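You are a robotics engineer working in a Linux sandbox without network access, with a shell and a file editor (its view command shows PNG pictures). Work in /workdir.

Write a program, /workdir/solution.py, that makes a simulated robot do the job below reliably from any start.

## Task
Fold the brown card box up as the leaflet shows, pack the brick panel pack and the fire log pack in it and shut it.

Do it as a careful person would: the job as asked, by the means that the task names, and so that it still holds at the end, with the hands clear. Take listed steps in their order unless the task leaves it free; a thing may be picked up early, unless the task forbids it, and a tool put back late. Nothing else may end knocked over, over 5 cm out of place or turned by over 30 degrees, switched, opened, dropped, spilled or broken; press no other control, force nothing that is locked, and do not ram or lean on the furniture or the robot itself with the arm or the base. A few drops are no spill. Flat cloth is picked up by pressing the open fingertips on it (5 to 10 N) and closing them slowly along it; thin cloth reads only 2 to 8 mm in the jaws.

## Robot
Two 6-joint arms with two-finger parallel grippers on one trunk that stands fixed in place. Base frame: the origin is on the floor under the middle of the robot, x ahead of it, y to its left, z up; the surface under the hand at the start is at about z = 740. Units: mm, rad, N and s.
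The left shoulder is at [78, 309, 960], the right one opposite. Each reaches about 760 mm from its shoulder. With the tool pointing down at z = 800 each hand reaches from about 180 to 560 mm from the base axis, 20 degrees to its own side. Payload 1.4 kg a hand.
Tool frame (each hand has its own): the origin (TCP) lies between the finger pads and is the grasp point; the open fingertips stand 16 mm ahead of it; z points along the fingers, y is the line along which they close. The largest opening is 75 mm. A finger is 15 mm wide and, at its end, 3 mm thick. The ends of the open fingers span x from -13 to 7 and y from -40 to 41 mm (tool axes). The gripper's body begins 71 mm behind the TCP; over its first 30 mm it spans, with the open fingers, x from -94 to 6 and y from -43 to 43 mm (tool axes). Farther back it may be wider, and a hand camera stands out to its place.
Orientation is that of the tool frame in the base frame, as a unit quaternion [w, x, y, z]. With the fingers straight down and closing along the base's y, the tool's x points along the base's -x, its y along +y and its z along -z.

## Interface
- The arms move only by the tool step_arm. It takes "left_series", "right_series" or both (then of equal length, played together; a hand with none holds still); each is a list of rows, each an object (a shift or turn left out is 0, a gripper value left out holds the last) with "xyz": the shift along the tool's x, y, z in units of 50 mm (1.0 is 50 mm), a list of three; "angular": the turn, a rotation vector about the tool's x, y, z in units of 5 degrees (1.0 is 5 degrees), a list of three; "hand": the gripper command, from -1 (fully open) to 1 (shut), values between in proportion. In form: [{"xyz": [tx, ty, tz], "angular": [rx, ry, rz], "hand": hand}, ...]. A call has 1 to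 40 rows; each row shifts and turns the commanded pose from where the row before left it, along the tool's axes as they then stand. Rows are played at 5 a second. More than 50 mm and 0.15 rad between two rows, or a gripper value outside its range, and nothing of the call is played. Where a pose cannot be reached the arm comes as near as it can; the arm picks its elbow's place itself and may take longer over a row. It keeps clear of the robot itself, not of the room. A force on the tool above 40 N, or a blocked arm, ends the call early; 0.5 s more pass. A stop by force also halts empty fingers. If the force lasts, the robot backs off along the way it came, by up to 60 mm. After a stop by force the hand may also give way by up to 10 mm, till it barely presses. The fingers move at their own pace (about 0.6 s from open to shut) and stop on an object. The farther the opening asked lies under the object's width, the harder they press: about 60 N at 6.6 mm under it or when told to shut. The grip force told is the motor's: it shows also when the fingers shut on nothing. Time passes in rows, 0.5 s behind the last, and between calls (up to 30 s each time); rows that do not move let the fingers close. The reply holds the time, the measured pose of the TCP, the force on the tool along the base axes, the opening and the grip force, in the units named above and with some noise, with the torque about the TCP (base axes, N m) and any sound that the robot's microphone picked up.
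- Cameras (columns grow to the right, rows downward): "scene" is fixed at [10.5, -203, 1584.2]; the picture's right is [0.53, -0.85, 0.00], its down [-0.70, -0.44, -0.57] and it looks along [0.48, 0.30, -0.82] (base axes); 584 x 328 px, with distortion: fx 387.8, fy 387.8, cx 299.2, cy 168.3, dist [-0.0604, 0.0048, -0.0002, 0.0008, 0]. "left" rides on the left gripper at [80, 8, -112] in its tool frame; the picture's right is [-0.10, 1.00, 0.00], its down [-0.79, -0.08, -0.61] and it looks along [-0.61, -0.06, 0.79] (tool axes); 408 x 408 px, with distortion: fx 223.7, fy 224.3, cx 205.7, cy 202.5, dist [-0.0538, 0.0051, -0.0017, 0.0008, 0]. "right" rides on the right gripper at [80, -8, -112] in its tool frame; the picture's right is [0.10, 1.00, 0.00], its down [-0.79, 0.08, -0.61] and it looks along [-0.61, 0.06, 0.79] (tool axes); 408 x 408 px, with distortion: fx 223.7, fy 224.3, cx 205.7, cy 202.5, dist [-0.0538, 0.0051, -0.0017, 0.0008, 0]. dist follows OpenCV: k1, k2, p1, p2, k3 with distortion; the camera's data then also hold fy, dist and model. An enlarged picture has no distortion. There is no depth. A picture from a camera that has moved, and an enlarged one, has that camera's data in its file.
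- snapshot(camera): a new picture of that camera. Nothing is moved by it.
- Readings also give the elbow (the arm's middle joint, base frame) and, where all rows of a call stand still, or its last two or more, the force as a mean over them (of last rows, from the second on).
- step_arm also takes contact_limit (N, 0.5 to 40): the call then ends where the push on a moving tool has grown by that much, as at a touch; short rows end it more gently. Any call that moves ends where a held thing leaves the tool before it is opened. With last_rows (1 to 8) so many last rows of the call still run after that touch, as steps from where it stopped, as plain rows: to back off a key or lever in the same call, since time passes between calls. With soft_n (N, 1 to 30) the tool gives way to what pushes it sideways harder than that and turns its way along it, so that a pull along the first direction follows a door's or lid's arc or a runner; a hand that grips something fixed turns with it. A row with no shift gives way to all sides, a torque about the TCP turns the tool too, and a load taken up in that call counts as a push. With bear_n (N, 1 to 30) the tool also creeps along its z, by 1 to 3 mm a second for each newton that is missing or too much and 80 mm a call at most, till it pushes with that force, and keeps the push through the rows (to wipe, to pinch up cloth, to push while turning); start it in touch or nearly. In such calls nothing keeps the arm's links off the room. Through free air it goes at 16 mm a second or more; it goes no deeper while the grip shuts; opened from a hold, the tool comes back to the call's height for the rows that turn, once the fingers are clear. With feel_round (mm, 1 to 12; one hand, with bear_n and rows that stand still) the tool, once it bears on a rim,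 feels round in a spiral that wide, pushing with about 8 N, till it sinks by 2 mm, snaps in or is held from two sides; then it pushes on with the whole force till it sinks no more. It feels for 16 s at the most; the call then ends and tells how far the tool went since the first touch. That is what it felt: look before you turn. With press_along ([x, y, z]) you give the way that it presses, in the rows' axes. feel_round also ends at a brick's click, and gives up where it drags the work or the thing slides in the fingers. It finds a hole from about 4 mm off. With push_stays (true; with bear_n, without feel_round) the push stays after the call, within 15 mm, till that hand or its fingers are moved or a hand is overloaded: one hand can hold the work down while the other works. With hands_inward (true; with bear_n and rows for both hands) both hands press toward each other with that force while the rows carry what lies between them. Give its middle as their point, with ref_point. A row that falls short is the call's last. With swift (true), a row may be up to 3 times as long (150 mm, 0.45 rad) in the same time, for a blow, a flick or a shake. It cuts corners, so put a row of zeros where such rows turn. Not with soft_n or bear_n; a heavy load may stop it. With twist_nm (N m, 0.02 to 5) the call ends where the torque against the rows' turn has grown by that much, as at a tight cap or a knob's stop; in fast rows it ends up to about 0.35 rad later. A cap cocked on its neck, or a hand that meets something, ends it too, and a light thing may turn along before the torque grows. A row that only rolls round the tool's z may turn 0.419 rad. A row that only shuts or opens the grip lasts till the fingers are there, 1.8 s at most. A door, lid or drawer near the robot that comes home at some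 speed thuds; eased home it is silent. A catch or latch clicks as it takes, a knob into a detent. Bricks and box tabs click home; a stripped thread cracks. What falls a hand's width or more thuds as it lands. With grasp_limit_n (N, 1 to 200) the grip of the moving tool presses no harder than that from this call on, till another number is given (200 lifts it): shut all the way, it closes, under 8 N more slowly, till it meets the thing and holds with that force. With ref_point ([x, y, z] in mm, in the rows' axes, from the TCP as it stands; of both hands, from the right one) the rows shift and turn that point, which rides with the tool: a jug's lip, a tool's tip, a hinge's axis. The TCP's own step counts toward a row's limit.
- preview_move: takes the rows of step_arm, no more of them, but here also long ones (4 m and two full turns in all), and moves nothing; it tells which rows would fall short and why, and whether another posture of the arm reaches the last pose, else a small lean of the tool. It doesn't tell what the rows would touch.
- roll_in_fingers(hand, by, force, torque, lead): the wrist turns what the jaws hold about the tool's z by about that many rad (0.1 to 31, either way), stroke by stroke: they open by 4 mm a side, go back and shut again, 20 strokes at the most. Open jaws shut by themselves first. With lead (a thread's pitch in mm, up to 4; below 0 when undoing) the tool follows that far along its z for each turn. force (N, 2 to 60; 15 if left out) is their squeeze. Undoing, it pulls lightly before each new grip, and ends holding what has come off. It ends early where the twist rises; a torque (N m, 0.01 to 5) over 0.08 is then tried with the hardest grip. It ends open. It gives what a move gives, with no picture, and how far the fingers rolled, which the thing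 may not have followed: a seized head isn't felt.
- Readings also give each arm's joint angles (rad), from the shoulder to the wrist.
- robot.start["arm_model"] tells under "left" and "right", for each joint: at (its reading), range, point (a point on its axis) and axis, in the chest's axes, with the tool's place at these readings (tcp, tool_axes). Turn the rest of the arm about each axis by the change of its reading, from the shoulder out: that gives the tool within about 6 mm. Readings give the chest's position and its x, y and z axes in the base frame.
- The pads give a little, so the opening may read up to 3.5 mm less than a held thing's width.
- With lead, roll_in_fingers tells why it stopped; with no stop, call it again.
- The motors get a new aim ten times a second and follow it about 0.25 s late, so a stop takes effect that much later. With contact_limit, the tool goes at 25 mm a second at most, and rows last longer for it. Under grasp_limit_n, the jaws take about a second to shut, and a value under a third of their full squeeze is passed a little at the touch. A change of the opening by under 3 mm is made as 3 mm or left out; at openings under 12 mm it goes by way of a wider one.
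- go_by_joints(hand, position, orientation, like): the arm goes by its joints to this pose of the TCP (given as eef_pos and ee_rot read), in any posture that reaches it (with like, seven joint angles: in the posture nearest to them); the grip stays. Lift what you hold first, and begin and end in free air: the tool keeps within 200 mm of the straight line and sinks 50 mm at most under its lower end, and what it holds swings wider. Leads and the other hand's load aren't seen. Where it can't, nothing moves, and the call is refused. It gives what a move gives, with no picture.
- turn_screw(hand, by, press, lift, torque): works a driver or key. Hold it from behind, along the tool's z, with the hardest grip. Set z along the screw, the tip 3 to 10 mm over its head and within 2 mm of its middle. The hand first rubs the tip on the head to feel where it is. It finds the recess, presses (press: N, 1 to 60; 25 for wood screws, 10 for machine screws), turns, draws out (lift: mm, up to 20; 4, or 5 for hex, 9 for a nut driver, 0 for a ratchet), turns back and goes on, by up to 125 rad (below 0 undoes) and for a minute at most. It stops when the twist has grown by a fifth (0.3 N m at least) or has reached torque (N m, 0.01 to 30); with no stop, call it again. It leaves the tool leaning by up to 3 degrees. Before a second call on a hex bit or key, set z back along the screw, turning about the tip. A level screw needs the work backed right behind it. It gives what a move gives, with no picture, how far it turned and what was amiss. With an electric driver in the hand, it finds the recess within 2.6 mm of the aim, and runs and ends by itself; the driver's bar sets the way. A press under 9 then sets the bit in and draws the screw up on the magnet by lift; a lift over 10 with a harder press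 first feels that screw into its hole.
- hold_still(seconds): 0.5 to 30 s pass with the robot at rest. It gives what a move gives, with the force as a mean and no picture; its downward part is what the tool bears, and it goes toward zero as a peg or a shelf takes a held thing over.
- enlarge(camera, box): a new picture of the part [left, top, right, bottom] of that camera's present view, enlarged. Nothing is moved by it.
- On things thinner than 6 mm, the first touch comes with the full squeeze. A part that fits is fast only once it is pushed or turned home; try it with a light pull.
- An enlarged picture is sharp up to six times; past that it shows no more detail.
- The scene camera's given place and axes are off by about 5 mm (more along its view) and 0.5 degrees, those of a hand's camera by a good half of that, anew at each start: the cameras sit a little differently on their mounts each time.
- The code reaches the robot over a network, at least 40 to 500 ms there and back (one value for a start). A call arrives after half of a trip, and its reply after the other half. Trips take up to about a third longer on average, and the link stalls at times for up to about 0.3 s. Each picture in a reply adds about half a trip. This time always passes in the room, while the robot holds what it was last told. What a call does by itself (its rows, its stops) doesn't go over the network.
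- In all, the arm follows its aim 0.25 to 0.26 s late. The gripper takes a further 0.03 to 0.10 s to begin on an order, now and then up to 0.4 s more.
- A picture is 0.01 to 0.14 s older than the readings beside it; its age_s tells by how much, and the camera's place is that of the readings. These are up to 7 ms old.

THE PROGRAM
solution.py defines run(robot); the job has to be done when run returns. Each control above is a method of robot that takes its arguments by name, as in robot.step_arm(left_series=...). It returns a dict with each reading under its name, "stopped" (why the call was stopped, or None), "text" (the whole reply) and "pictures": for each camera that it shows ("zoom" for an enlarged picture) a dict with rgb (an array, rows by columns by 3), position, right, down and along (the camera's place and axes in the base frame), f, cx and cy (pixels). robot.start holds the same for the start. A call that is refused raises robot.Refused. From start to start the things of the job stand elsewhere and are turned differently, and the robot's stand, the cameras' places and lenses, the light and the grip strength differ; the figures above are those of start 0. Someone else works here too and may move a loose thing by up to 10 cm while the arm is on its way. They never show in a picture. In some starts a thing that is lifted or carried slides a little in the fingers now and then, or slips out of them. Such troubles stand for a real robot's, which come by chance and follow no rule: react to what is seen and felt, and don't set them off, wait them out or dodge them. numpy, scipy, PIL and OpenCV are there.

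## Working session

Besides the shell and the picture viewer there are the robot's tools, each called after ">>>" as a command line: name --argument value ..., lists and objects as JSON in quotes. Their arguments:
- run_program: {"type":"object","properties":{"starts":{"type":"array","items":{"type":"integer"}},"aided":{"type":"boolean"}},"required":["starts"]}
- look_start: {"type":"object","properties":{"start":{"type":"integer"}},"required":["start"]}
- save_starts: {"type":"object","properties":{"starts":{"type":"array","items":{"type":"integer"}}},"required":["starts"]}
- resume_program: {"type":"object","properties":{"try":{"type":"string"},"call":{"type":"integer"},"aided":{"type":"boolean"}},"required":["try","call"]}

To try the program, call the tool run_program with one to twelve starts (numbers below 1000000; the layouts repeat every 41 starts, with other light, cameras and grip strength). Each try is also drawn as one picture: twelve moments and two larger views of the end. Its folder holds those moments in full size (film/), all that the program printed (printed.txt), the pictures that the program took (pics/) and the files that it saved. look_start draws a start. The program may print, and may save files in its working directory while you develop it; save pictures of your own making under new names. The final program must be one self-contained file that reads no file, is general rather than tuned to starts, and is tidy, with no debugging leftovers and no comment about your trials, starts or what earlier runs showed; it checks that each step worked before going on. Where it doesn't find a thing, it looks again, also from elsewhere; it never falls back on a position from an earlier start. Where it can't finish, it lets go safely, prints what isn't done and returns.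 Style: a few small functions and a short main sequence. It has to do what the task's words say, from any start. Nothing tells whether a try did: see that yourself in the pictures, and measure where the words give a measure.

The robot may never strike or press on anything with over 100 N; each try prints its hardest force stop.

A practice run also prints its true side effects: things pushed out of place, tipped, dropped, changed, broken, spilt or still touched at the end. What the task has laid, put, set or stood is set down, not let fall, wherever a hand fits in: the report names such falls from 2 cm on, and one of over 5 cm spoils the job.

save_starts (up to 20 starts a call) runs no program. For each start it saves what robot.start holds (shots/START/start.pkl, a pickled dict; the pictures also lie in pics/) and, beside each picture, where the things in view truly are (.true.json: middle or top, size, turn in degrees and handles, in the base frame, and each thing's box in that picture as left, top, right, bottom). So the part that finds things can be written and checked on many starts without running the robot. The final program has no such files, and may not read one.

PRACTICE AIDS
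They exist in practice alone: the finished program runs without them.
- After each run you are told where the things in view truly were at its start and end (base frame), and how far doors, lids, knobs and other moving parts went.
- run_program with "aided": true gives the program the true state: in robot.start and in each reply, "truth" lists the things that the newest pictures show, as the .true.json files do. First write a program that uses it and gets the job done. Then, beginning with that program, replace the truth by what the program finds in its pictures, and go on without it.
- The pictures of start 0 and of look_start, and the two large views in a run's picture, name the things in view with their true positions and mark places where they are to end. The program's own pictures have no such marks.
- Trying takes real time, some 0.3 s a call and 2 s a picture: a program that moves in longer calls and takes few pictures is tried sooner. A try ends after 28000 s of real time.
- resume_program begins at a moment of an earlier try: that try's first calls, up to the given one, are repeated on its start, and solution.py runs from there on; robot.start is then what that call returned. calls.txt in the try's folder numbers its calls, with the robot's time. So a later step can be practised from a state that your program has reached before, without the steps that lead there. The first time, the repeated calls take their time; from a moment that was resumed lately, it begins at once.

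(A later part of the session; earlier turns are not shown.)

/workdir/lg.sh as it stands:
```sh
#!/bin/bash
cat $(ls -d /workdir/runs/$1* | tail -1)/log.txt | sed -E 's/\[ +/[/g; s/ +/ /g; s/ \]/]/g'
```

>>> resume_program --try "026_start0" --call 251 --aided true

```text
start 0: the program ran to its end; ended at 616 s after 55 calls; force stops 0; side effects: none; picture: runs/028_start0/film.png
truly, at the start (base frame, mm): brown card box middle [400.0, 26.0, 741.0], turned -66.0 degrees; brick panel pack middle [437.0, -188.0, 748.0], turned -82.0 degrees; brown card box inside top [402.0, 27.0, 743.0], turned -66.0 degrees; fire log pack middle [567.0, -209.0, 748.0], turned -74.0 degrees; brass tie rod middle [555.0, -309.0, 836.0], turned 90.0 degrees; brown card box right front ear middle [359.0, -103.0, 741.0], turned to -0.0 degrees (shut 90.0, open 0.0); brown card box right side middle [441.0, -67.0, 741.0], turned to -0.0 degrees (shut 90.0, open 0.0); stair tread middle [532.0, -420.0, 773.0], turned 96.0 degrees; brown card box inner wall middle [265.0, -32.0, 741.0], turned to -0.0 degrees (shut 90.0, open 0.0); brown card box wall top middle [292.0, -21.0, 741.0], turned to -0.0 degrees (shut 90.0, open 0.0); stair tread middle [653.0, -307.0, 773.0], turned 84.0 degrees; brown card box front wall middle [318.0, -10.0, 741.0], turned to -0.0 degrees (shut 90.0, open 0.0); brown card box right back ear middle [523.0, -31.0, 741.0], turned to 0.0 degrees (shut 90.0, open 0.0); brown card box left back ear middle [441.0, 156.0, 741.0], turned to 0.0 degrees (shut 90.0, open 0.0); brown card box left lid wing middle [526.0, 181.0, 741.0], turned to 0.0 degrees (shut 90.0, open 0.0); brown card box back wall middle [483.0, 62.0, 741.0], turned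 to -0.0 degrees (shut 90.0, open 0.0)
truly, at the end (base frame, mm): brown card box middle [373.0, -62.0, 742.0], turned 0.0 degrees; brick panel pack middle [343.0, -398.0, 748.0], turned 180.0 degrees; brown card box inside top [373.0, -60.0, 743.0], turned 0.0 degrees; fire log pack middle [567.0, -209.0, 748.0], turned -74.0 degrees; brown card box inner wall middle [372.0, -204.0, 771.0], turned to 0.3 degrees (shut 90.0, open 0.0); brown card box wall top middle [372.0, -177.0, 760.0], turned to 0.1 degrees (shut 90.0, open 0.0); brown card box left front ear middle [314.0, -130.0, 775.0], turned to 74.9 degrees (shut 90.0, open 0.0); brown card box lid flap middle [374.0, 192.0, 742.0], turned to 0.3 degrees (shut 90.0, open 0.0); brown card box front wall middle [372.0, -150.0, 750.0], turned to 20.3 degrees (shut 90.0, open 0.0); brown card box right front ear middle [432.0, -130.0, 776.0], turned to 76.8 degrees (shut 90.0, open 0.0); brown card box lid middle [373.0, 112.0, 741.0], turned to 0.0 degrees (shut 90.0, open 0.0); brown card box left lid wing middle [283.0, 116.0, 742.0], turned to 0.1 degrees (shut 90.0, open 0.0); brown card box left side middle [287.0, -62.0, 766.0], turned to 69.7 degrees (shut 90.0, open 0.0); brown card box right lid wing middle [464.0, 115.0, 742.0], turned to 0.1 degrees (shut 90.0, open 0.0); brown card box right side middle [459.0, -62.0, 765.0], turned to 68.3 degrees (shut 90.0, open 0.0); brown card box left back ear middle [314.0, -7.0, 775.0], turned to 101.4 degrees (shut 90.0, open 0.0)
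truly, parts that move: brown card box right front ear turns from 90 (shut) to 0 (open) degrees: -0 at the start, -0 to 149.9 on the way, 76.8 at the end; brown card box right side turns from 90 (shut) to 0 (open) degrees: -0 at the start, -0 to 89.7 on the way, 68.3 at the end; brown card box inner wall turns from 90 (shut) to 0 (open) degrees: -0 at the start, -0 to 10.6 on the way, 0.3 at the end; brown card box wall top turns from 90 (shut) to 0 (open) degrees: -0 at the start, -0 to 11.6 on the way, 0.1 at the end; brown card box front wall turns from 90 (shut) to 0 (open) degrees: -0 at the start, -0.1 to 51.2 on the way, 20.3 at the end; brown card box right back ear turns from 90 (shut) to 0 (open) degrees: 0 at the start, 0 to 172 on the way, 89.3 at the end; brown card box left back ear turns from 90 (shut) to 0 (open) degrees: 0 at the start, -1.4 to 172 on the way, 101.4 at the end; brown card box left lid wing turns from 90 (shut) to 0 (open) degrees: 0 at the start, 0 to 0.1 on the way, 0.1 at the end
```

```bash
cd /workdir && ./lg.sh | cut -c1-220 | head -70
```

```text
 > shifted 2.4 #262 box(372,-63,742;90) LB=101 LF=75 LS=70 RB=102 RF=76 RS=68
== checkpoint B call 262
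 > hold #270 box(372,-63,741;90) LB=101 LF=75 LS=70 RB=91 RF=76 RS=68
 seat [0.1 -0.6 -0.2] end r 104.4 a 62
 > lift True #280 box(373,-62,741;90) FW=51 IW=11 LB=101 LF=75 LS=70 RB=91 RF=76 RS=68 WT=12
 > rest #281 box(373,-62,741;90) FW=20 LB=101 LF=75 LS=70 RB=91 RF=76 RS=68
== checkpoint under call 287
 > up e[6.2 -0.9 2.5] #288 box(373,-62,741;90) FW=20 LB=101 LF=75 LS=70 RB=90 RF=76 RS=68
 > (-33, 78) e[7.4 -2.3 -0.4] #289 box(373,-62,741;90) FW=20 LB=101 LF=75 LS=70 RB=90 RF=76 RS=68
 > (-21, 57) e[-7.2 2.9 -10.] #290 box(373,-62,741;90) FW=20 LB=101 LF=75 LS=70 RB=90 RF=76 RS=68
== checkpoint over call 290
 > free #292 box(372,-62,742;90) FW=20 LB=101 LF=75 LS=70 RB=89 RF=76 RS=68
 > (-21, 45) w47.9 e[-5.8 4.1 -8.5] #293 box(372,-62,742;90) FW=20 LB=101 LF=75 LS=70 RB=89 RF=76 RS=68
 > (-27, 33) w40.9 e[-3.5 2.1 -5.4] #294 box(372,-62,742;90) FW=20 LB=101 LF=75 LS=70 RB=89 RF=76 RS=68
 > (-38, 25) w29.0 e[-1.2 1.1 -3.2] #295 box(373,-62,742;90) FW=20 LB=101 LF=75 LS=70 RB=89 RF=77 RS=68
 > (-48, 22) w18.5 e[1.1 -0.8 1.9] #296 box(373,-62,742;90) FW=20 LB=101 LF=75 LS=70 RB=89 RF=77 RS=68
 > pinch 15 w0.0 #298 box(373,-62,742;90) FW=20 LB=101 LF=75 LS=70 RB=89 RF=77 RS=68
 > pinch 30 w0.0 #299 box(373,-62,742;90) FW=20 LB=101 LF=75 LS=70 RB=89 RF=77 RS=68
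 > pinch 60 w0.0 #300 box(373,-62,742;90) FW=20 LB=101 LF=75 LS=70 RB=89 RF=77 RS=68
 > open #301 box(373,-62,742;90) FW=20 LB=101 LF=75 LS=70 RB=89 RF=77 RS=68
 > up #302 box(373,-62,742;90) FW=20 LB=101 LF=75 LS=70 RB=89 RF=77 RS=68
== checkpoint front call 306
```

```bash
cd /workdir && ls && ls src dev && wc -l src/* dev/*.py && cat mk.sh dry.sh lg.sh off.sh
```

```text
__pycache__
dev
dry.sh
geo0.py
lg.sh
mk.sh
off.sh
pics
runs
shots
solution.py
src
start0
dev:
base0.py
base1.py
e1.py
e10.py
e2.py
e3.py
e4.py
e5.py
e6.py
e7.py
e8.py
e9.py
fake.py
flatfit.py
g1.py
g2.py
h1.py
harness.py
kin.py
model.py
plot.py
s1.py
s2.py
s3.py
sheet.py
v1.py

src:
00_head.py
05_model.py
08_hand.py
10_arm.py
20_cell.py
30_calib.py
50_fold.py
   55 src/00_head.py
   68 src/05_model.py
   23 src/08_hand.py
  204 src/10_arm.py
   47 src/20_cell.py
  133 src/30_calib.py
   99 src/50_fold.py
   32 dev/base0.py
   61 dev/base1.py
   16 dev/e1.py
   10 dev/e10.py
   18 dev/e2.py
   20 dev/e3.py
   19 dev/e4.py
    5 dev/e5.py
   28 dev/e6.py
   29 dev/e7.py
   29 dev/e8.py
   35 dev/e9.py
  110 dev/fake.py
   46 dev/flatfit.py
   18 dev/g1.py
   18 dev/g2.py
    4 dev/h1.py
   67 dev/harness.py
   21 dev/kin.py
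   49 dev/model.py
   11 dev/plot.py
   34 dev/s1.py
   41 dev/s2.py
   99 dev/s3.py
   10 dev/sheet.py
   16 dev/v1.py
 1475 total
#!/bin/bash
# mk.sh experiment.py [run-prefix checkpoint-name]
cd /workdir
CK=None
if [ -n "$2" ]; then D=$(ls -d /workdir/runs/$2* | tail -1); CK="'$D/ck_$3.pkl'"; echo "$(basename $D) $(grep "checkpoint $3 " $D/log.txt)"; fi
{ cat src/*.py; echo "CK=$CK"; cat dev/harness.py; cat $1; } > solution.py
python3 -m py_compile solution.py
#!/bin/bash
cd /workdir; cat solution.py dev/fake.py > /tmp/dry_$$.py; python3 /tmp/dry_$$.py | sed -E 's/\[ +/[/g; s/ +/ /g; s/ \]/]/g'; rm /tmp/dry_$$.py
#!/bin/bash
cat $(ls -d /workdir/runs/$1* | tail -1)/log.txt | sed -E 's/\[ +/[/g; s/ +/ /g; s/ \]/]/g'
#!/bin/bash
# run a script offline with the library
cd /workdir; { cat src/*.py; echo "CK=None"; cat dev/harness.py dev/plot.py; cat "$@"; } > /tmp/off_$$.py; python3 /tmp/off_$$.py; rm /tmp/off_$$.py
```

```bash
cd /workdir && cat src/00_head.py src/05_model.py src/08_hand.py src/10_arm.py
```

```text
"""Fold the card box as the leaflet shows, pack the two packs and shut the lid. Units: mm, N, s; angles in degrees
unless they are joint angles or rotation vectors (rad)."""
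import re

import cv2
import numpy as np
from scipy.optimize import least_squares
from scipy.spatial.transform import Rotation as Rot

TABLE = 740.0
UP = np.array([0.0, 0.0, 1.0])
DOWN = np.diag([-1.0, 1.0, -1.0])       # the tool pointing straight down, its camera toward the robot
TIP = np.array([0.0, 0.0, 16.0])        # the end of the shut fingers in the tool frame


class Failed(Exception):
    """A step did not work and could not be made good."""


def vec(*values):
    return np.array(values, float)


def unit(v):
    return v / (np.linalg.norm(v, axis=-1, keepdims=True) + 1e-12)


def rmat(v):
    return cv2.Rodrigues(np.asarray(v, float))[0]


def rvec(R):
    return Rot.from_matrix(R).as_rotvec()


def rx(angle):
    return rmat([np.radians(angle), 0, 0])


def ry(angle):
    return rmat([0, np.radians(angle), 0])


def rz(angle):
    return rmat([0, 0, np.radians(angle)])


def cosd(angle):
    return np.cos(np.radians(angle))


def sind(angle):
    return np.sin(np.radians(angle))


THICK = 2.8


def mirrored(half):
    return half + [(u, -v) for u, v in half[::-1]]


def box_panels():
    """name: (parent, a point of the crease, its axis, outline); u runs from the front wall to the lid, v to the left."""
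    panels = {
        'floor': (None, (0, 0), (0, 0), mirrored([(-64, 76.5), (64, 76.5)])),
        'front': ('floor', (-64, 0), (0, 1), mirrored([(-115, 77), (-64, 77)])),
        'top': ('front', (-115, 0), (0, 1), mirrored([(-122, 73.5), (-115, 73.5)])),
        'inner': ('top', (-122, 0), (0, 1), mirrored([(-170, 24), (-173, 26.5), (-173, 57.5), (-170, 60),
                                                       (-170, 70.5), (-122, 73.5)])),
        'back': ('floor', (64, 0), (0, -1), mirrored([(64, 76.3), (115, 76.3)])),
        'lid': ('back', (115, 0), (0, -1), mirrored([(115, 72.3), (233, 72.3)])),
        'tuck': ('lid', (233, 0), (0, -1), mirrored([(233, 66.5), (275.5, 55)]))}
    ear = [(61, 79.5), (119.4, 79.5), (119.4, 114.8), (100, 125.2), (61, 125.2)]
    wing = [(121.3, 72), (226, 72), (210, 114.3), (168, 114.3), (153, 106.2), (139.7, 97.8), (130.5, 89.8), (124.4, 81.3)]
    for s, name in ((1, 'left'), (-1, 'right')):
        panels[name + ' side'] = ('floor', (0, 76.5 * s), (s, 0), [(u, v * s) for u, v in
                                                                    [(-61, 76.5), (61, 76.5), (61, 127.3), (-61, 127.3)]])
        panels[name + ' front ear'] = (name + ' side', (-61, 0), (0, 1), [(-u, v * s) for u, v in ear])
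        panels[name + ' back ear'] = (name + ' side', (61, 0), (0, -1), [(u, v * s) for u, v in ear])
        panels[name + ' wing'] = ('lid', (0, 72 * s), (s, 0), [(u, v * s) for u, v in wing])
    return panels


PANELS = box_panels()
SLOTS = [[(-59, 23.5 * s), (-54.5, 23.5 * s), (-54.5, 60 * s), (-59, 60 * s)] for s in (1, -1)]


def panel_frames(angles):
    """name: (R, t) that takes the panel from the flat blank to its place in the box frame."""
    frames = {'floor': (np.eye(3), np.zeros(3))}
    for name, (parent, point, axis, _) in PANELS.items():
        if parent:
            (R, t), point = frames[parent], vec(*point, THICK / 2)
            turn = rmat(vec(*axis, 0) * np.radians(angles.get(name, 0)))
            frames[name] = (R @ turn, t + R @ (point - turn @ point))
    return frames


def crease(name, angles, along=0):
    """A point of the panel's crease, and the way in which the panel points when flat and when folded square."""
    parent, point, axis, _ = PANELS[name]
    R, t = panel_frames(angles)[parent]
    return R @ (vec(*point, THICK / 2) + along * np.abs(vec(*axis, 0))) + t, R @ np.cross(UP, vec(*axis, 0)), R @ UP


def project(pic, P, pose=None):
    pos, R = pose if pose is not None else cam_pose(pic)
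    d = (P - pos) @ R
    z = np.maximum(d[..., 2], 1e-3)
    x, y = d[..., 0] / z, d[..., 1] / z
    if 'dist' in pic:
        k1, k2, p1, p2 = pic['dist'][:4]
        r2 = np.minimum(x * x + y * y, 4.0)
        g = 1 + k1 * r2 + k2 * r2 * r2
        x, y = x * g + 2 * p1 * x * y + p2 * (r2 + 2 * x * x), y * g + p1 * (r2 + 2 * y * y) + 2 * p2 * x * y
    return np.stack([pic['f'] * x + pic['cx'], pic.get('fy', pic['f']) * y + pic['cy']], -1)


def cam_pose(pic):
    return np.array(pic['position']), Rot.from_matrix(np.array([pic['right'], pic['down'], pic['along']]).T).as_matrix()


def block(xs, ys, zs):
    return np.array([(x, y, z) for x in xs for y in ys for z in zs], float)


def hand_solids(opening):
    """The hand as convex pieces, in tool axes from the tip."""
    sections = [(0, -5, 3), (-26, -29, 6), (-48, -50, 15), (-65, -93, 23.5), (-82, -93, 23.5)]   # z, least x, thickness
    solids = [np.vstack([block((x, 6.5), (s * opening / 2, s * (opening / 2 + t)), (z,)) for z, x, t in pair])
              for s in (1, -1) for pair in zip(sections, sections[1:])]
    return solids + [block((-90, 7), (-44, 44), (-78, -102)), block((-93, -15), (-29, 29), (-102, -160))]




def tool(lean_x=0, lean_y=0, roll=0):
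    """Tool axes: rolled from DOWN, then with the wrist leaning by so much toward x and y."""
    return rmat(np.radians(vec(-lean_y, lean_x, 0))) @ rz(roll) @ DOWN


def foremost(R, way, y=(-3, 3)):
    """The corner of the fingers' end that lies foremost along the way, from the tip."""
    corners = block((-5, 6.5), y, (0,)) @ R.T
    return corners[np.argmax(corners @ way)]
# ---------------------------------------------------------------- arms

JOINTS = [0, 1, 3, 4, 5, 6]
STIFFNESS = vec(80, 80, 80, 10, 10, 10) * 1000          # N mm / rad
SLACK = np.radians([0.16, 0.03, 0, 0.08, 0.12, 0.12])   # half the play between a motor and its link
DEAD_BAND = np.radians([0.5, 1.3, 0.9, 0.75, 0.8, 0.6])  # first guess of how far friction keeps a joint from its aim


class Arm:
    """One arm: its kinematics, its calibration, and rows that make up for the friction in its joints."""

    def __init__(self, cell, side, start):
        self.cell, self.side, self.sign = cell, side, 1 if side == 'left' else -1
        model, chest = start['arm_model'][side], np.array(start['chest position'])
        self.rest = np.array(model['at'])[JOINTS]
        self.limits = np.array(model['range'])[JOINTS]
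        self.points = np.array(model['point'])[JOINTS] + chest
        self.axes = unit(np.array(model['axis'])[JOINTS])
        self.rest_R = Rot.from_matrix(np.array(model['tool_axes']).T).as_matrix()
        self.rest_tip = np.array(model['tcp']) + chest + self.rest_R @ TIP
        position, R = cam_pose(start['pictures'][side])
        self.mount = (self.rest_R.T @ (position - self.rest_tip), self.rest_R.T @ R)
        self.offset = np.zeros(6)                       # true joint angles less the readings
        self.base = (np.zeros(3), np.eye(3))            # how the arm's foot is truly shifted and tilted
        self.lag = np.array([-DEAD_BAND, DEAD_BAND])    # aim less reading after a move backward, forward
        self.goal = self.rest.copy()                    # where the joints are meant to be (as read)
        self.aim = self.rest.copy()                     # where they are told to be
        self.way = np.zeros(6)                          # the way in which each joint last went
        self.turned = self.rest.copy()                  # where it began to go that way
        self.load = np.zeros(6)                         # how far its aim lies beyond its goal, to push
        self.grip = 75.0

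    def fk(self, q):
        """Tip, tool axes, and a point and the axis of each joint."""
        R, t, points, axes = np.eye(3), np.zeros(3), [], []
        for point, axis, turn in zip(self.points, self.axes, q - self.rest):
            points.append(R @ point + t)
            axes.append(R @ axis)
            Ri = rmat(axis * turn)
            t, R = t + R @ (point - Ri @ point), R @ Ri
        return R @ self.rest_tip + t, R @ self.rest_R, np.array(points), np.array(axes)

    def truly(self, q):
        """What fk gives, for the arm as it truly stands at these readings."""
        sag = vec(0, 0.007 * np.sin(q[1]), 0, 0.013 * np.sin(q[1:4].sum()) * np.sin(q[4]), 0, 0)
        tip, R, points, axes = self.fk(q + self.offset + sag)
        foot, (shift, tilt) = self.points[0], self.base
        return foot + shift + tilt @ (tip - foot), tilt @ R, foot + shift + (points - foot) @ tilt.T, axes @ tilt.T

    def ik(self, p, R, q, margin=0.06):
        """Joint readings near q that truly put the tip at (p, R), and by how many mm they miss it."""
        low, high = self.limits[:, 0] + margin, self.limits[:, 1] - margin
        low[2] = 0.42
        for _ in range(40):
            tip, axes_now, points, axes = self.truly(q)
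            error = np.r_[p - tip, 150 * cv2.Rodrigues(R @ axes_now.T)[0].ravel()]
            if np.linalg.norm(error) < 0.05:
                break
            J = np.vstack([np.cross(axes, tip - points).T, 150 * axes.T])
            step = np.linalg.solve(J.T @ J + 30 * np.eye(6), J.T @ error)
            before, q = q, np.clip(q + step * min(1, 0.5 / np.abs(step).max()), low, high)
            if np.abs(q - before).max() < 1e-4:
                break
        return q, np.linalg.norm(error)

    def motors(self):
        return np.array(self.cell.last[self.side + '_joint angles'])[JOINTS]

    def joints(self):
        return np.clip(self.turned, self.motors() - SLACK, self.motors() + SLACK)

    def pose(self):
        return self.truly(self.joints())[:2]

    def meant(self):
        return self.truly(self.goal)[:2]

    def camera(self, q):
        tip, R = self.truly(q)[:2]
        return tip + R @ self.mount[0], R @ self.mount[1]

    def line(self, poses, pace):
        """Joint goals along straight lines through the poses, pace mm apart."""
        (p0, R0), q, goals = self.meant(), self.goal, []
        for p, R in poses:
            R = R0 if R is None else R
            turn = rvec(R0.T @ R)
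            n = int(max(1, np.ceil(np.linalg.norm(p - p0) / pace), np.ceil(np.linalg.norm(turn) / min(0.1, pace / 150))))
            for s in np.arange(1, n + 1) / n:
                q, miss = self.ik(p0 + (p - p0) * s, R0 @ rmat(turn * s), q)
                if miss > 3:
                    raise Failed(f'the {self.side} arm cannot reach {np.round(p)}')
                goals.append(q)
            p0, R0 = p, R
        return goals

    def sweep(self, q, pace=35):
        """Joint goals on the straight way in joint space to q, easing out."""
        poses = [self.fk(self.goal + (q - self.goal) * s)[:2] for s in np.linspace(0, 1, 9)]
        length = max(max(np.linalg.norm(b[0] - a[0]) / pace, np.linalg.norm(rvec(a[1].T @ b[1])) / 0.1)
                     for a, b in zip(poses, poses[1:])) * 8
        shares = np.arange(1, int(length) + 2) / (int(length) + 1)
        shares = np.r_[shares[:-1], 1 - shares[0] / 3, 1]
        return [self.goal + (q - self.goal) * s for s in shares]

    def command(self, aim, grip):
        """The rows of step_arm that take the commanded pose to these joint angles."""
        start, (p0, R0), (p1, R1) = self.aim, self.fk(self.aim)[:2], self.fk(aim)[:2]
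        count, rows = 1 + int(max(np.linalg.norm(p1 - p0) / 46, np.linalg.norm(rvec(R0.T @ R1)) / 0.14)), []
        for share in np.arange(1, count + 1) / count:
            p1, R1 = self.fk(start + (aim - start) * share)[:2]
            rows.append({'xyz': list(R0.T @ (p1 - R1 @ TIP - p0 + R0 @ TIP) / 50), 'angular': list(np.degrees(rvec(R0.T @ R1)) / 5)})
            p0, R0 = p1, R1
        self.aim = aim
        if grip is not None:
            rows[0]['hand'] = 1 - grip / 37.5
        return rows

    def rows(self, goals, push=None):
        """Rows that take the joints through the goals, led by the friction's lag, pushing with the force `push`."""
        rows = []
        for q in goals:
            tip, _, points, axes = self.truly(q)
            load = np.zeros(6) if push is None else np.cross(axes, tip - points) @ push / STIFFNESS
            step, strain = q - self.goal, load - self.load
            way = np.where(np.abs(step) > 4e-4, np.sign(step), np.where(np.abs(strain) > 2e-3, np.sign(strain), self.way))
            self.turned, self.way, self.load = np.where(way != self.way, self.goal, self.turned), way, load
            lead = load + self.lag.mean(0) + way * (self.lag[1] - self.lag[0]) / 2
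            rows.append([np.clip(q + lead, self.limits[:, 0] + 0.02, self.limits[:, 1] - 0.02), None])
            self.goal = q
        return rows

    def run(self, goals, push=None, grip=None, rest=1):
        self.cell.play({self: self.with_grip(self.rows(goals, push), grip)}, rest)

    def clasp(self, force):
        """Shut the fingers with that force; tells the opening."""
        self.cell.play({self: self.with_grip([], 0)}, rest=7, grasp_limit_n=force)
        return self.cell.last[self.side + '_gripper_width']

    def with_grip(self, rows, grip=None):
        if grip is not None:
            rows = rows or [[self.aim, None]]
            rows[0][1] = self.grip = float(np.clip(grip, 0, 75))
        return rows

    def learn(self):
        """After a move through free air: note how far each joint lags its aim."""
        lag = self.aim - self.joints()
        for j in np.flatnonzero(self.way):
            k = int(self.way[j] > 0)
            guess = self.way[j] * DEAD_BAND[j]
            self.lag[k, j] += 0.7 * (np.clip(lag[j], guess - 0.02, guess + 0.02) - self.lag[k, j])

    def settle(self, tolerance=1.2, tries=4):
        """In free air: nudge the joints till the tip is where it is meant to be."""
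        goal = self.goal
        for _ in range(tries):
            self.learn()
            if np.linalg.norm(self.pose()[0] - self.meant()[0]) < tolerance:
                break
            now = self.joints()
            self.goal = np.where(np.abs(goal - now) > 0.0015, now, goal)
            self.run([goal], rest=2)

    def move(self, *poses, pace=12, push=None, grip=None, settle=False):
        self.run(self.line(poses, pace), push, grip)
        if settle:
            self.settle()

    def travel(self, p, R, grip=None, settle=True):
        q, miss = self.ik(p, R, self.goal)
        if miss > 3:
            raise Failed(f'the {self.side} arm cannot reach {np.round(p)}')
        self.run(self.sweep(q), grip=grip, rest=2)
        if settle:
            self.settle()

    def reaches(self, poses):
        q = self.rest
        for p, R in poses:
            q, miss = self.ik(p, R, q, margin=0.16)
            if miss > 0.5:
                return False
        return True

    def follow(self, steps, pace=12, rest=1):
        """Go through (position, axes, force[, opening]) of the box frame in one call."""
        cell, rows = self.cell, []
        for p, R, push, *grip in steps:
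            goals = self.line([(cell.at(*p), None if R is None else cell.turn @ R)], pace)
            rows += self.with_grip(self.rows(goals, cell.turn @ push), *grip)
        self.cell.play({self: rows}, rest)

    def insist(self, way, force, most):
        """Push harder along the way till the tip is where it is meant to be; tells how far short it stays."""
        (tip, _, points, axes), way = self.truly(self.goal), self.cell.turn @ way
        give = np.sum((np.cross(axes, tip - points) @ way) ** 2 / STIFFNESS)
        while (short := (tip - self.pose()[0]) @ way) > 1.5 and force < most:
            force = min(most, force + max(0.5, short / give))
            self.run([self.goal], push=way * force, rest=2)
        return short
```

```bash
cd /workdir && cat src/20_cell.py src/30_calib.py src/50_fold.py
```

```text
class Cell:
    """The robot with both arms, its last readings, and the place of the box."""

    def __init__(self, robot):
        self.robot, self.last = robot, robot.start
        self.left, self.right = Arm(self, 'left', robot.start), Arm(self, 'right', robot.start)
        self.arms = (self.left, self.right)
        self.angles = dict.fromkeys(PANELS, 0.0)

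    def play(self, series, rest=1, **options):
        """Play each arm's [aim, opening] together. Card that slides out between the fingers is no reason to stop."""
        count = max(map(len, series.values())) + rest
        series = {arm: rows + [[rows[-1][0], None]] * (count - len(rows)) for arm, rows in series.items()}
        done = 0
        while done < count:
            calls, ends = {arm.side + '_series': [] for arm in series}, []
            while done + len(ends) < count and max(ends, default=0) < 36:
                parts = [arm.command(*rows[done + len(ends)]) for arm, rows in series.items()]
                for rows, part in zip(calls.values(), parts):
                    rows += part + [{'xyz': [0, 0, 0]}] * (max(map(len, parts)) - len(part))
                ends.append(len(rows))
            self.last = self.robot.step_arm(**calls, **options)
            stop = self.last['stopped'] or ('out of reach' if 'out of reach' in self.last['text'] else '')
            if stop:
                for arm in series:
                    arm.aim = arm.motors()
                if 'left the tool' not in stop:
                    for arm in series:
                        arm.goal = arm.aim
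                    raise Failed('a move was stopped: ' + stop)
                ends = [end for end in ends if end < int(re.search(r'row (\d+)', stop).group(1))]
            done += len(ends)

    def snapshot(self, camera):
        return self.robot.snapshot(camera=camera)['pictures'][camera]

    def at(self, *p):
        return self.origin + self.turn @ vec(*p)

    def local(self, p):
        return (p - self.origin) @ self.turn

    @property
    def heading(self):
        return np.degrees(np.arctan2(self.turn[1, 0], self.turn[0, 0]))


# ---------------------------------------------------------------- calibration on the flat blank

def flat_outline(step=4):
    """Points on the outline of the flat blank, their outward normals, and whether they face open table."""
    sheet = np.zeros((2400, 4000), np.uint8)
    outlines = [panel[3] for panel in PANELS.values()]
    for outline, value in [(o, 1) for o in outlines] + [(o, 0) for o in SLOTS]:
        cv2.fillPoly(sheet, [np.round((np.array(outline) + [190, 150]) * 8).astype(np.int32)], value)

    def card(p):
        return sheet[int((p[1] + 150) * 8), int((p[0] + 190) * 8)]

    points, normals, clear = [], [], []
    for outline in outlines + SLOTS:
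        for a, b in zip(np.array(outline, float), np.roll(outline, -1, 0)):
            count, normal = int(np.linalg.norm(b - a) / step), unit(vec(b[1] - a[1], a[0] - b[0]))
            for p in a + np.outer((np.arange(count) + 0.5) / max(count, 1), b - a):
                if card(p - normal) != card(p + normal):
                    out = normal if card(p - normal) else -normal
                    points.append([*p, THICK])
                    normals.append([*out, 0])
                    clear.append(not card(p + 6 * out))
    return np.array(points), np.array(normals), np.array(clear)


FLAT = flat_outline()


def brownness(rgb):
    rgb = rgb.astype(np.float32)
    return (rgb[..., 0] - rgb[..., 2]) / (rgb.sum(-1) + 30)


def own_hand_mask(pic, arm):
    mask = np.zeros(pic['rgb'].shape[:2], np.uint8)
    for solid in hand_solids(arm.grip):
        solid = np.c_[solid[:, :2], np.maximum(solid[:, 2], -125)]
        cv2.fillConvexPoly(mask, cv2.convexHull(project(pic, solid, arm.mount).clip(-999, 999).astype(np.int32)), 1)
    return cv2.dilate(mask, np.ones((15, 15)))


def sample(image, xy, interpolation=cv2.INTER_LINEAR):
    xy = xy.astype(np.float32)
    return cv2.remap(image, xy[..., 0], xy[..., 1], interpolation, borderMode=cv2.BORDER_REPLICATE)


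def fit_flat(pic, pose, hidden, radii=(30, 22, 14, 8, 5, 3, 2, 2)):
    """The camera's pose in the frame of the flat blank, its square-root information, and the share of edges found."""
    points, normals, clear = FLAT
    rgb = pic['rgb'].astype(np.float32)
    coarse = cv2.GaussianBlur(brownness(rgb), (0, 0), 0.7)
    fine = cv2.GaussianBlur(rgb[..., 0] - rgb[..., 2], (0, 0), 0.6) / 400

    def moved(x):
        return pose[0] + x[:3], rmat(x[3:]) @ pose[1]

    x = np.zeros(6)
    for radius in radii:
        uv = project(pic, points, moved(x))
        along = project(pic, points + np.cross(normals, UP), moved(x)) - uv
        out = unit(np.c_[along[:, 1], -along[:, 0]])
        out *= np.sign(((project(pic, points + normals, moved(x)) - uv) * out).sum(1))[:, None]
        seen = (uv > 3).all(1) & (uv < np.array(fine.shape[::-1]) - 4).all(1) & (clear | (radius < 6))
        seen &= ((points - moved(x)[0]) @ moved(x)[1][:, 2] > 20) & (sample(hidden, uv[None], cv2.INTER_NEAREST)[0] == 0)
        steps = np.arange(-radius - 1, radius + 1.1, 0.25)
        grid = uv[:, None] + steps[None, :, None] * out[:, None]
        profile = sample(coarse if radius > 2 else fine, grid)
        drop = (profile[:, :-8] - profile[:, 8:]) * (sample(hidden, grid, cv2.INTER_NEAREST)[:, 4:-4] == 0)
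        best = np.argmax(drop * (1 - 0.4 * np.abs(steps[4:-4]) / radius), 1)
        use = seen & (drop[np.arange(len(best)), best] > 0.03)
        if use.sum() < 25:
            return None
        target = uv + steps[4:-4][best, None] * out

        def misfit(x):
            return np.r_[((project(pic, points[use], moved(x)) - target[use]) * out[use]).sum(1), x[:3] / 20, x[3:] / 0.08]

        result = least_squares(misfit, x, loss='cauchy', f_scale=max(0.4, radius / 5), x_scale=[1, 1, 1, .005, .005, .005])
        x = result.x
    return moved(x), np.sum(np.abs(misfit(x)[:-6]) < 0.8), seen.sum()


def solve_calibration(cell, looks):
    """Joint offsets, camera mounts and arm feet that best explain the looks (arm, joints, camera in the box frame)."""
    mounts = [arm.mount for arm in cell.arms]
    origin, turn = cell.origin, cell.turn
    spread = np.r_[(0.3, 0.3, 0.002) if getattr(cell, 'trust', 0) else (30, 30, 0.1),
                   np.tile([.015, .02, .03, .035, .035, .03, 2, 2, 2, .005, .005, .005, 6, 6, 6, .01, .01], 2)]

    def misfit(x):
        y = x * spread
        cell.origin, cell.turn = origin + [y[0], y[1], 0], rmat(UP * y[2]) @ turn
        for arm, mount, z in zip(cell.arms, mounts, y[3:].reshape(2, -1)):
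            arm.offset, arm.mount, arm.base = z[:6], (mount[0] + z[6:9], rmat(z[9:12]) @ mount[1]), (z[12:15], rmat([*z[15:], 0]))
        errors = [x]
        for arm, q, (position, R) in looks:
            p, axes = arm.camera(q)
            lever = -arm.mount[0] @ arm.mount[1]
            errors += [(p + axes @ lever - cell.at(*position + R @ lever)) / 0.6, rvec(axes @ (cell.turn @ R).T) / 0.004]
        return np.concatenate(errors)

    result = least_squares(misfit, np.zeros(len(spread)))
    return misfit(result.x)[len(spread):].reshape(-1, 6)


def park(arm):
    s = 1 if arm.side == 'left' else -1
    arm.travel(vec(290, 330 * s, 990), ry(-15) @ DOWN, settle=False)


def calibrate(cell):
    looks = []
    for arm, other, s in ((cell.left, cell.right, 1), (cell.right, cell.left, -1)):
        park(other)
        heading = np.degrees(np.arctan2(*(cell.origin - arm.points[0])[1::-1]))
        for u, v, z, *attitude in [(0, 0, 130, -20, 0, 0), (60, 40, 70, -12, 33, 40), (-40, 60, 60, -10, -28, -40),
                                   (60, -40, 60, -10, 0, -70), (-30, -40, 60, -45, 0, 0), (0, 40, 50, 0, 10, 70)]:
            p, R = cell.at(u, v, z), rz(heading) @ tool(*attitude)
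            if arm.ik(p, R, arm.goal)[1] > 1:
                continue
            arm.travel(p, R, grip=0)
            cell.last = cell.robot.hold_still(seconds=0.6)
            pic = cell.snapshot(arm.side)
            position, axes = arm.camera(arm.joints())
            fit = fit_flat(pic, (cell.local(position), cell.turn.T @ axes), own_hand_mask(pic, arm))
            if fit and fit[1] > max(60, 0.6 * fit[2]):
                looks.append((arm, arm.joints(), fit[0]))
    res = solve_calibration(cell, looks)
    cell.looks = looks
    log('calib rms', res.std(0), [(np.degrees(a.offset), a.mount[0], a.base[0]) for a in cell.arms], cell.origin, np.degrees(rvec(cell.turn)))
    park(cell.right)




# ---------------------------------------------------------------- folding

def attitude(arm, points, options):
    """The first of these tool axes (box frame) with which the arm reaches all the points."""
    cell = arm.cell
    for R in options:
        if arm.reaches([(cell.at(*p), cell.turn @ R) for p in points]):
            return R
    raise Failed(f'the {arm.side} arm cannot reach the box at {np.round(points[0])}')


def go(arm, p, R, height, grip=0):
    """Up to that height, over, and down to the point p of the box frame."""
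    cell = arm.cell
    rise(arm, height)
    arm.travel(cell.at(*p[:2], height), cell.turn @ R, grip=grip, settle=False)
    arm.move((cell.at(*p), None), pace=20, settle=True)


def rise(arm, height):
    p = arm.meant()[0]
    if p[2] < TABLE + height - 1:
        arm.move((p + UP * min(10, TABLE + height - p[2]), None), (vec(*p[:2], TABLE + height), None), pace=20)


def hold(arm, u, v, R, height=75, force=20):
    """Press the shut fingers on the card."""
    p = vec(u, v, THICK - foremost(R, -UP)[2])
    go(arm, p + 7 * UP, R, height)
    arm.follow([(p, None, -UP * f) for f in (1, force / 2, force)], pace=4)


def lift(arm, hinge, out, length, R, height=75, top=70, squeeze=7, force=3.5):
    """Raise a flap that lies flat: the pad of one open finger presses on its edge and swings it up."""
    cell = arm.cell
    y = 20 * np.sign(R[:, 1] @ out)
    hinge = vec(*hinge[:2], 0) - foremost(R, -UP, (y,)) + UP * 3 * abs(R[2, 1])
    go(arm, hinge + out * (length + 5) + 5 * UP, R, height, grip=40)
    arm.follow([(hinge + out * (length + 5), None, -UP * down) for down in (1, 5)], pace=3, rest=2)
    hinge[2] = cell.local(arm.pose()[0])[2]
    for inward, down in ((4, 1.5), (2, 6), (squeeze, 6)):
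        arm.follow([(hinge + out * length, None, -out * inward - UP * down)], pace=2, rest=2)
    seat = cell.local(arm.pose()[0]) - hinge - out * length
    steps = []
    for a in range(10, top + 1, 10):
        along, across = out * cosd(a) + UP * sind(a), UP * cosd(a) - out * sind(a)
        steps.append((hinge + along * length, None, across * min(a / 4, force) - along * squeeze))
    arm.follow(steps, pace=50, rest=0)
    end = cell.local(arm.pose()[0]) - hinge
    log('   seat', seat, 'end r %.1f a %.0f' % (np.hypot(end @ out, end[2]), np.degrees(np.arctan2(end[2], end @ out))))
    return (cell.local(arm.meant()[0]) - hinge - end) @ along < 10 and end @ out > 0


def swing(arm, hinge, flat, square, radius, first, last, R, force, most):
    """Push a flap round its crease with the shut fingers, from the first angle to the last."""
    steps = []
    for a in np.linspace(first, last, int(abs(last - first) / 8) + 2):
        across = square * cosd(a) - flat * sind(a)
        p = hinge + radius * (flat * cosd(a) + square * sind(a)) - across * (THICK / 2 + foremost(R, across) @ across)
        steps.append((p, R, across * force * min(1, abs(a - first) / 50)))
    arm.follow(steps)
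    if most:
        return arm.insist(across, force, most)


def drag(cell, origin, heading, grips, height=85, force=9):
    """Slide the box to that place with both hands' fingers pressed on it.
    grips: arm: (u, v, the tool's lean and roll in the room at the start, and at the end)."""
    for arm, (u, v, begin, _) in grips.items():
        hold(arm, u, v, cell.turn.T @ tool(*begin), height, force)
    start, first = cell.origin, cell.heading
    count = int(max(np.linalg.norm(origin - start) / 10, abs(heading - first) / 4)) + 2
    series = {arm: [] for arm in grips}
    for share in np.arange(1, count + 1) / count:
        cell.origin, cell.turn = start + (origin - start) * share, rz(first + (heading - first) * share)
        for arm, (u, v, begin, end) in grips.items():
            R = tool(*vec(*begin) + share * (vec(*end) - begin))
            p = cell.at(u, v, THICK - foremost(R, -UP)[2])
            series[arm] += arm.rows(arm.line([(p, R)], 50), force * (0.55 * unit(p - arm.meant()[0]) - UP))
    cell.play(series, rest=2)
    cell.play({arm: arm.rows(arm.line([(arm.pose()[0] + UP * z, None) for z in (4, 12, height)], 20)) for arm in grips})


def shift(arm, origin, heading, roll=0):
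    """Take the box by the arm's own side wall and slide it to that place."""
    cell, p, R = arm.cell, vec(0, 76.5 * arm.sign, 30), tool(0, 0, roll)
    go(arm, p + vec(0, 7 * arm.sign, 0), R, 90, grip=60)
    arm.follow([(p, R, 0 * UP, 14)])
    width = arm.clasp(25)
    start, first, poses = cell.origin, cell.heading, []
    for share in np.linspace(0, 1, 13)[1:]:
        cell.origin, cell.turn = start + (origin - start) * share, rz(first + (heading - first) * share)
        poses.append((cell.at(*p), cell.turn @ R))
    arm.move(*poses, settle=True)
    arm.run([arm.goal], grip=50, rest=3)
    rise(arm, 90)
    return width
```

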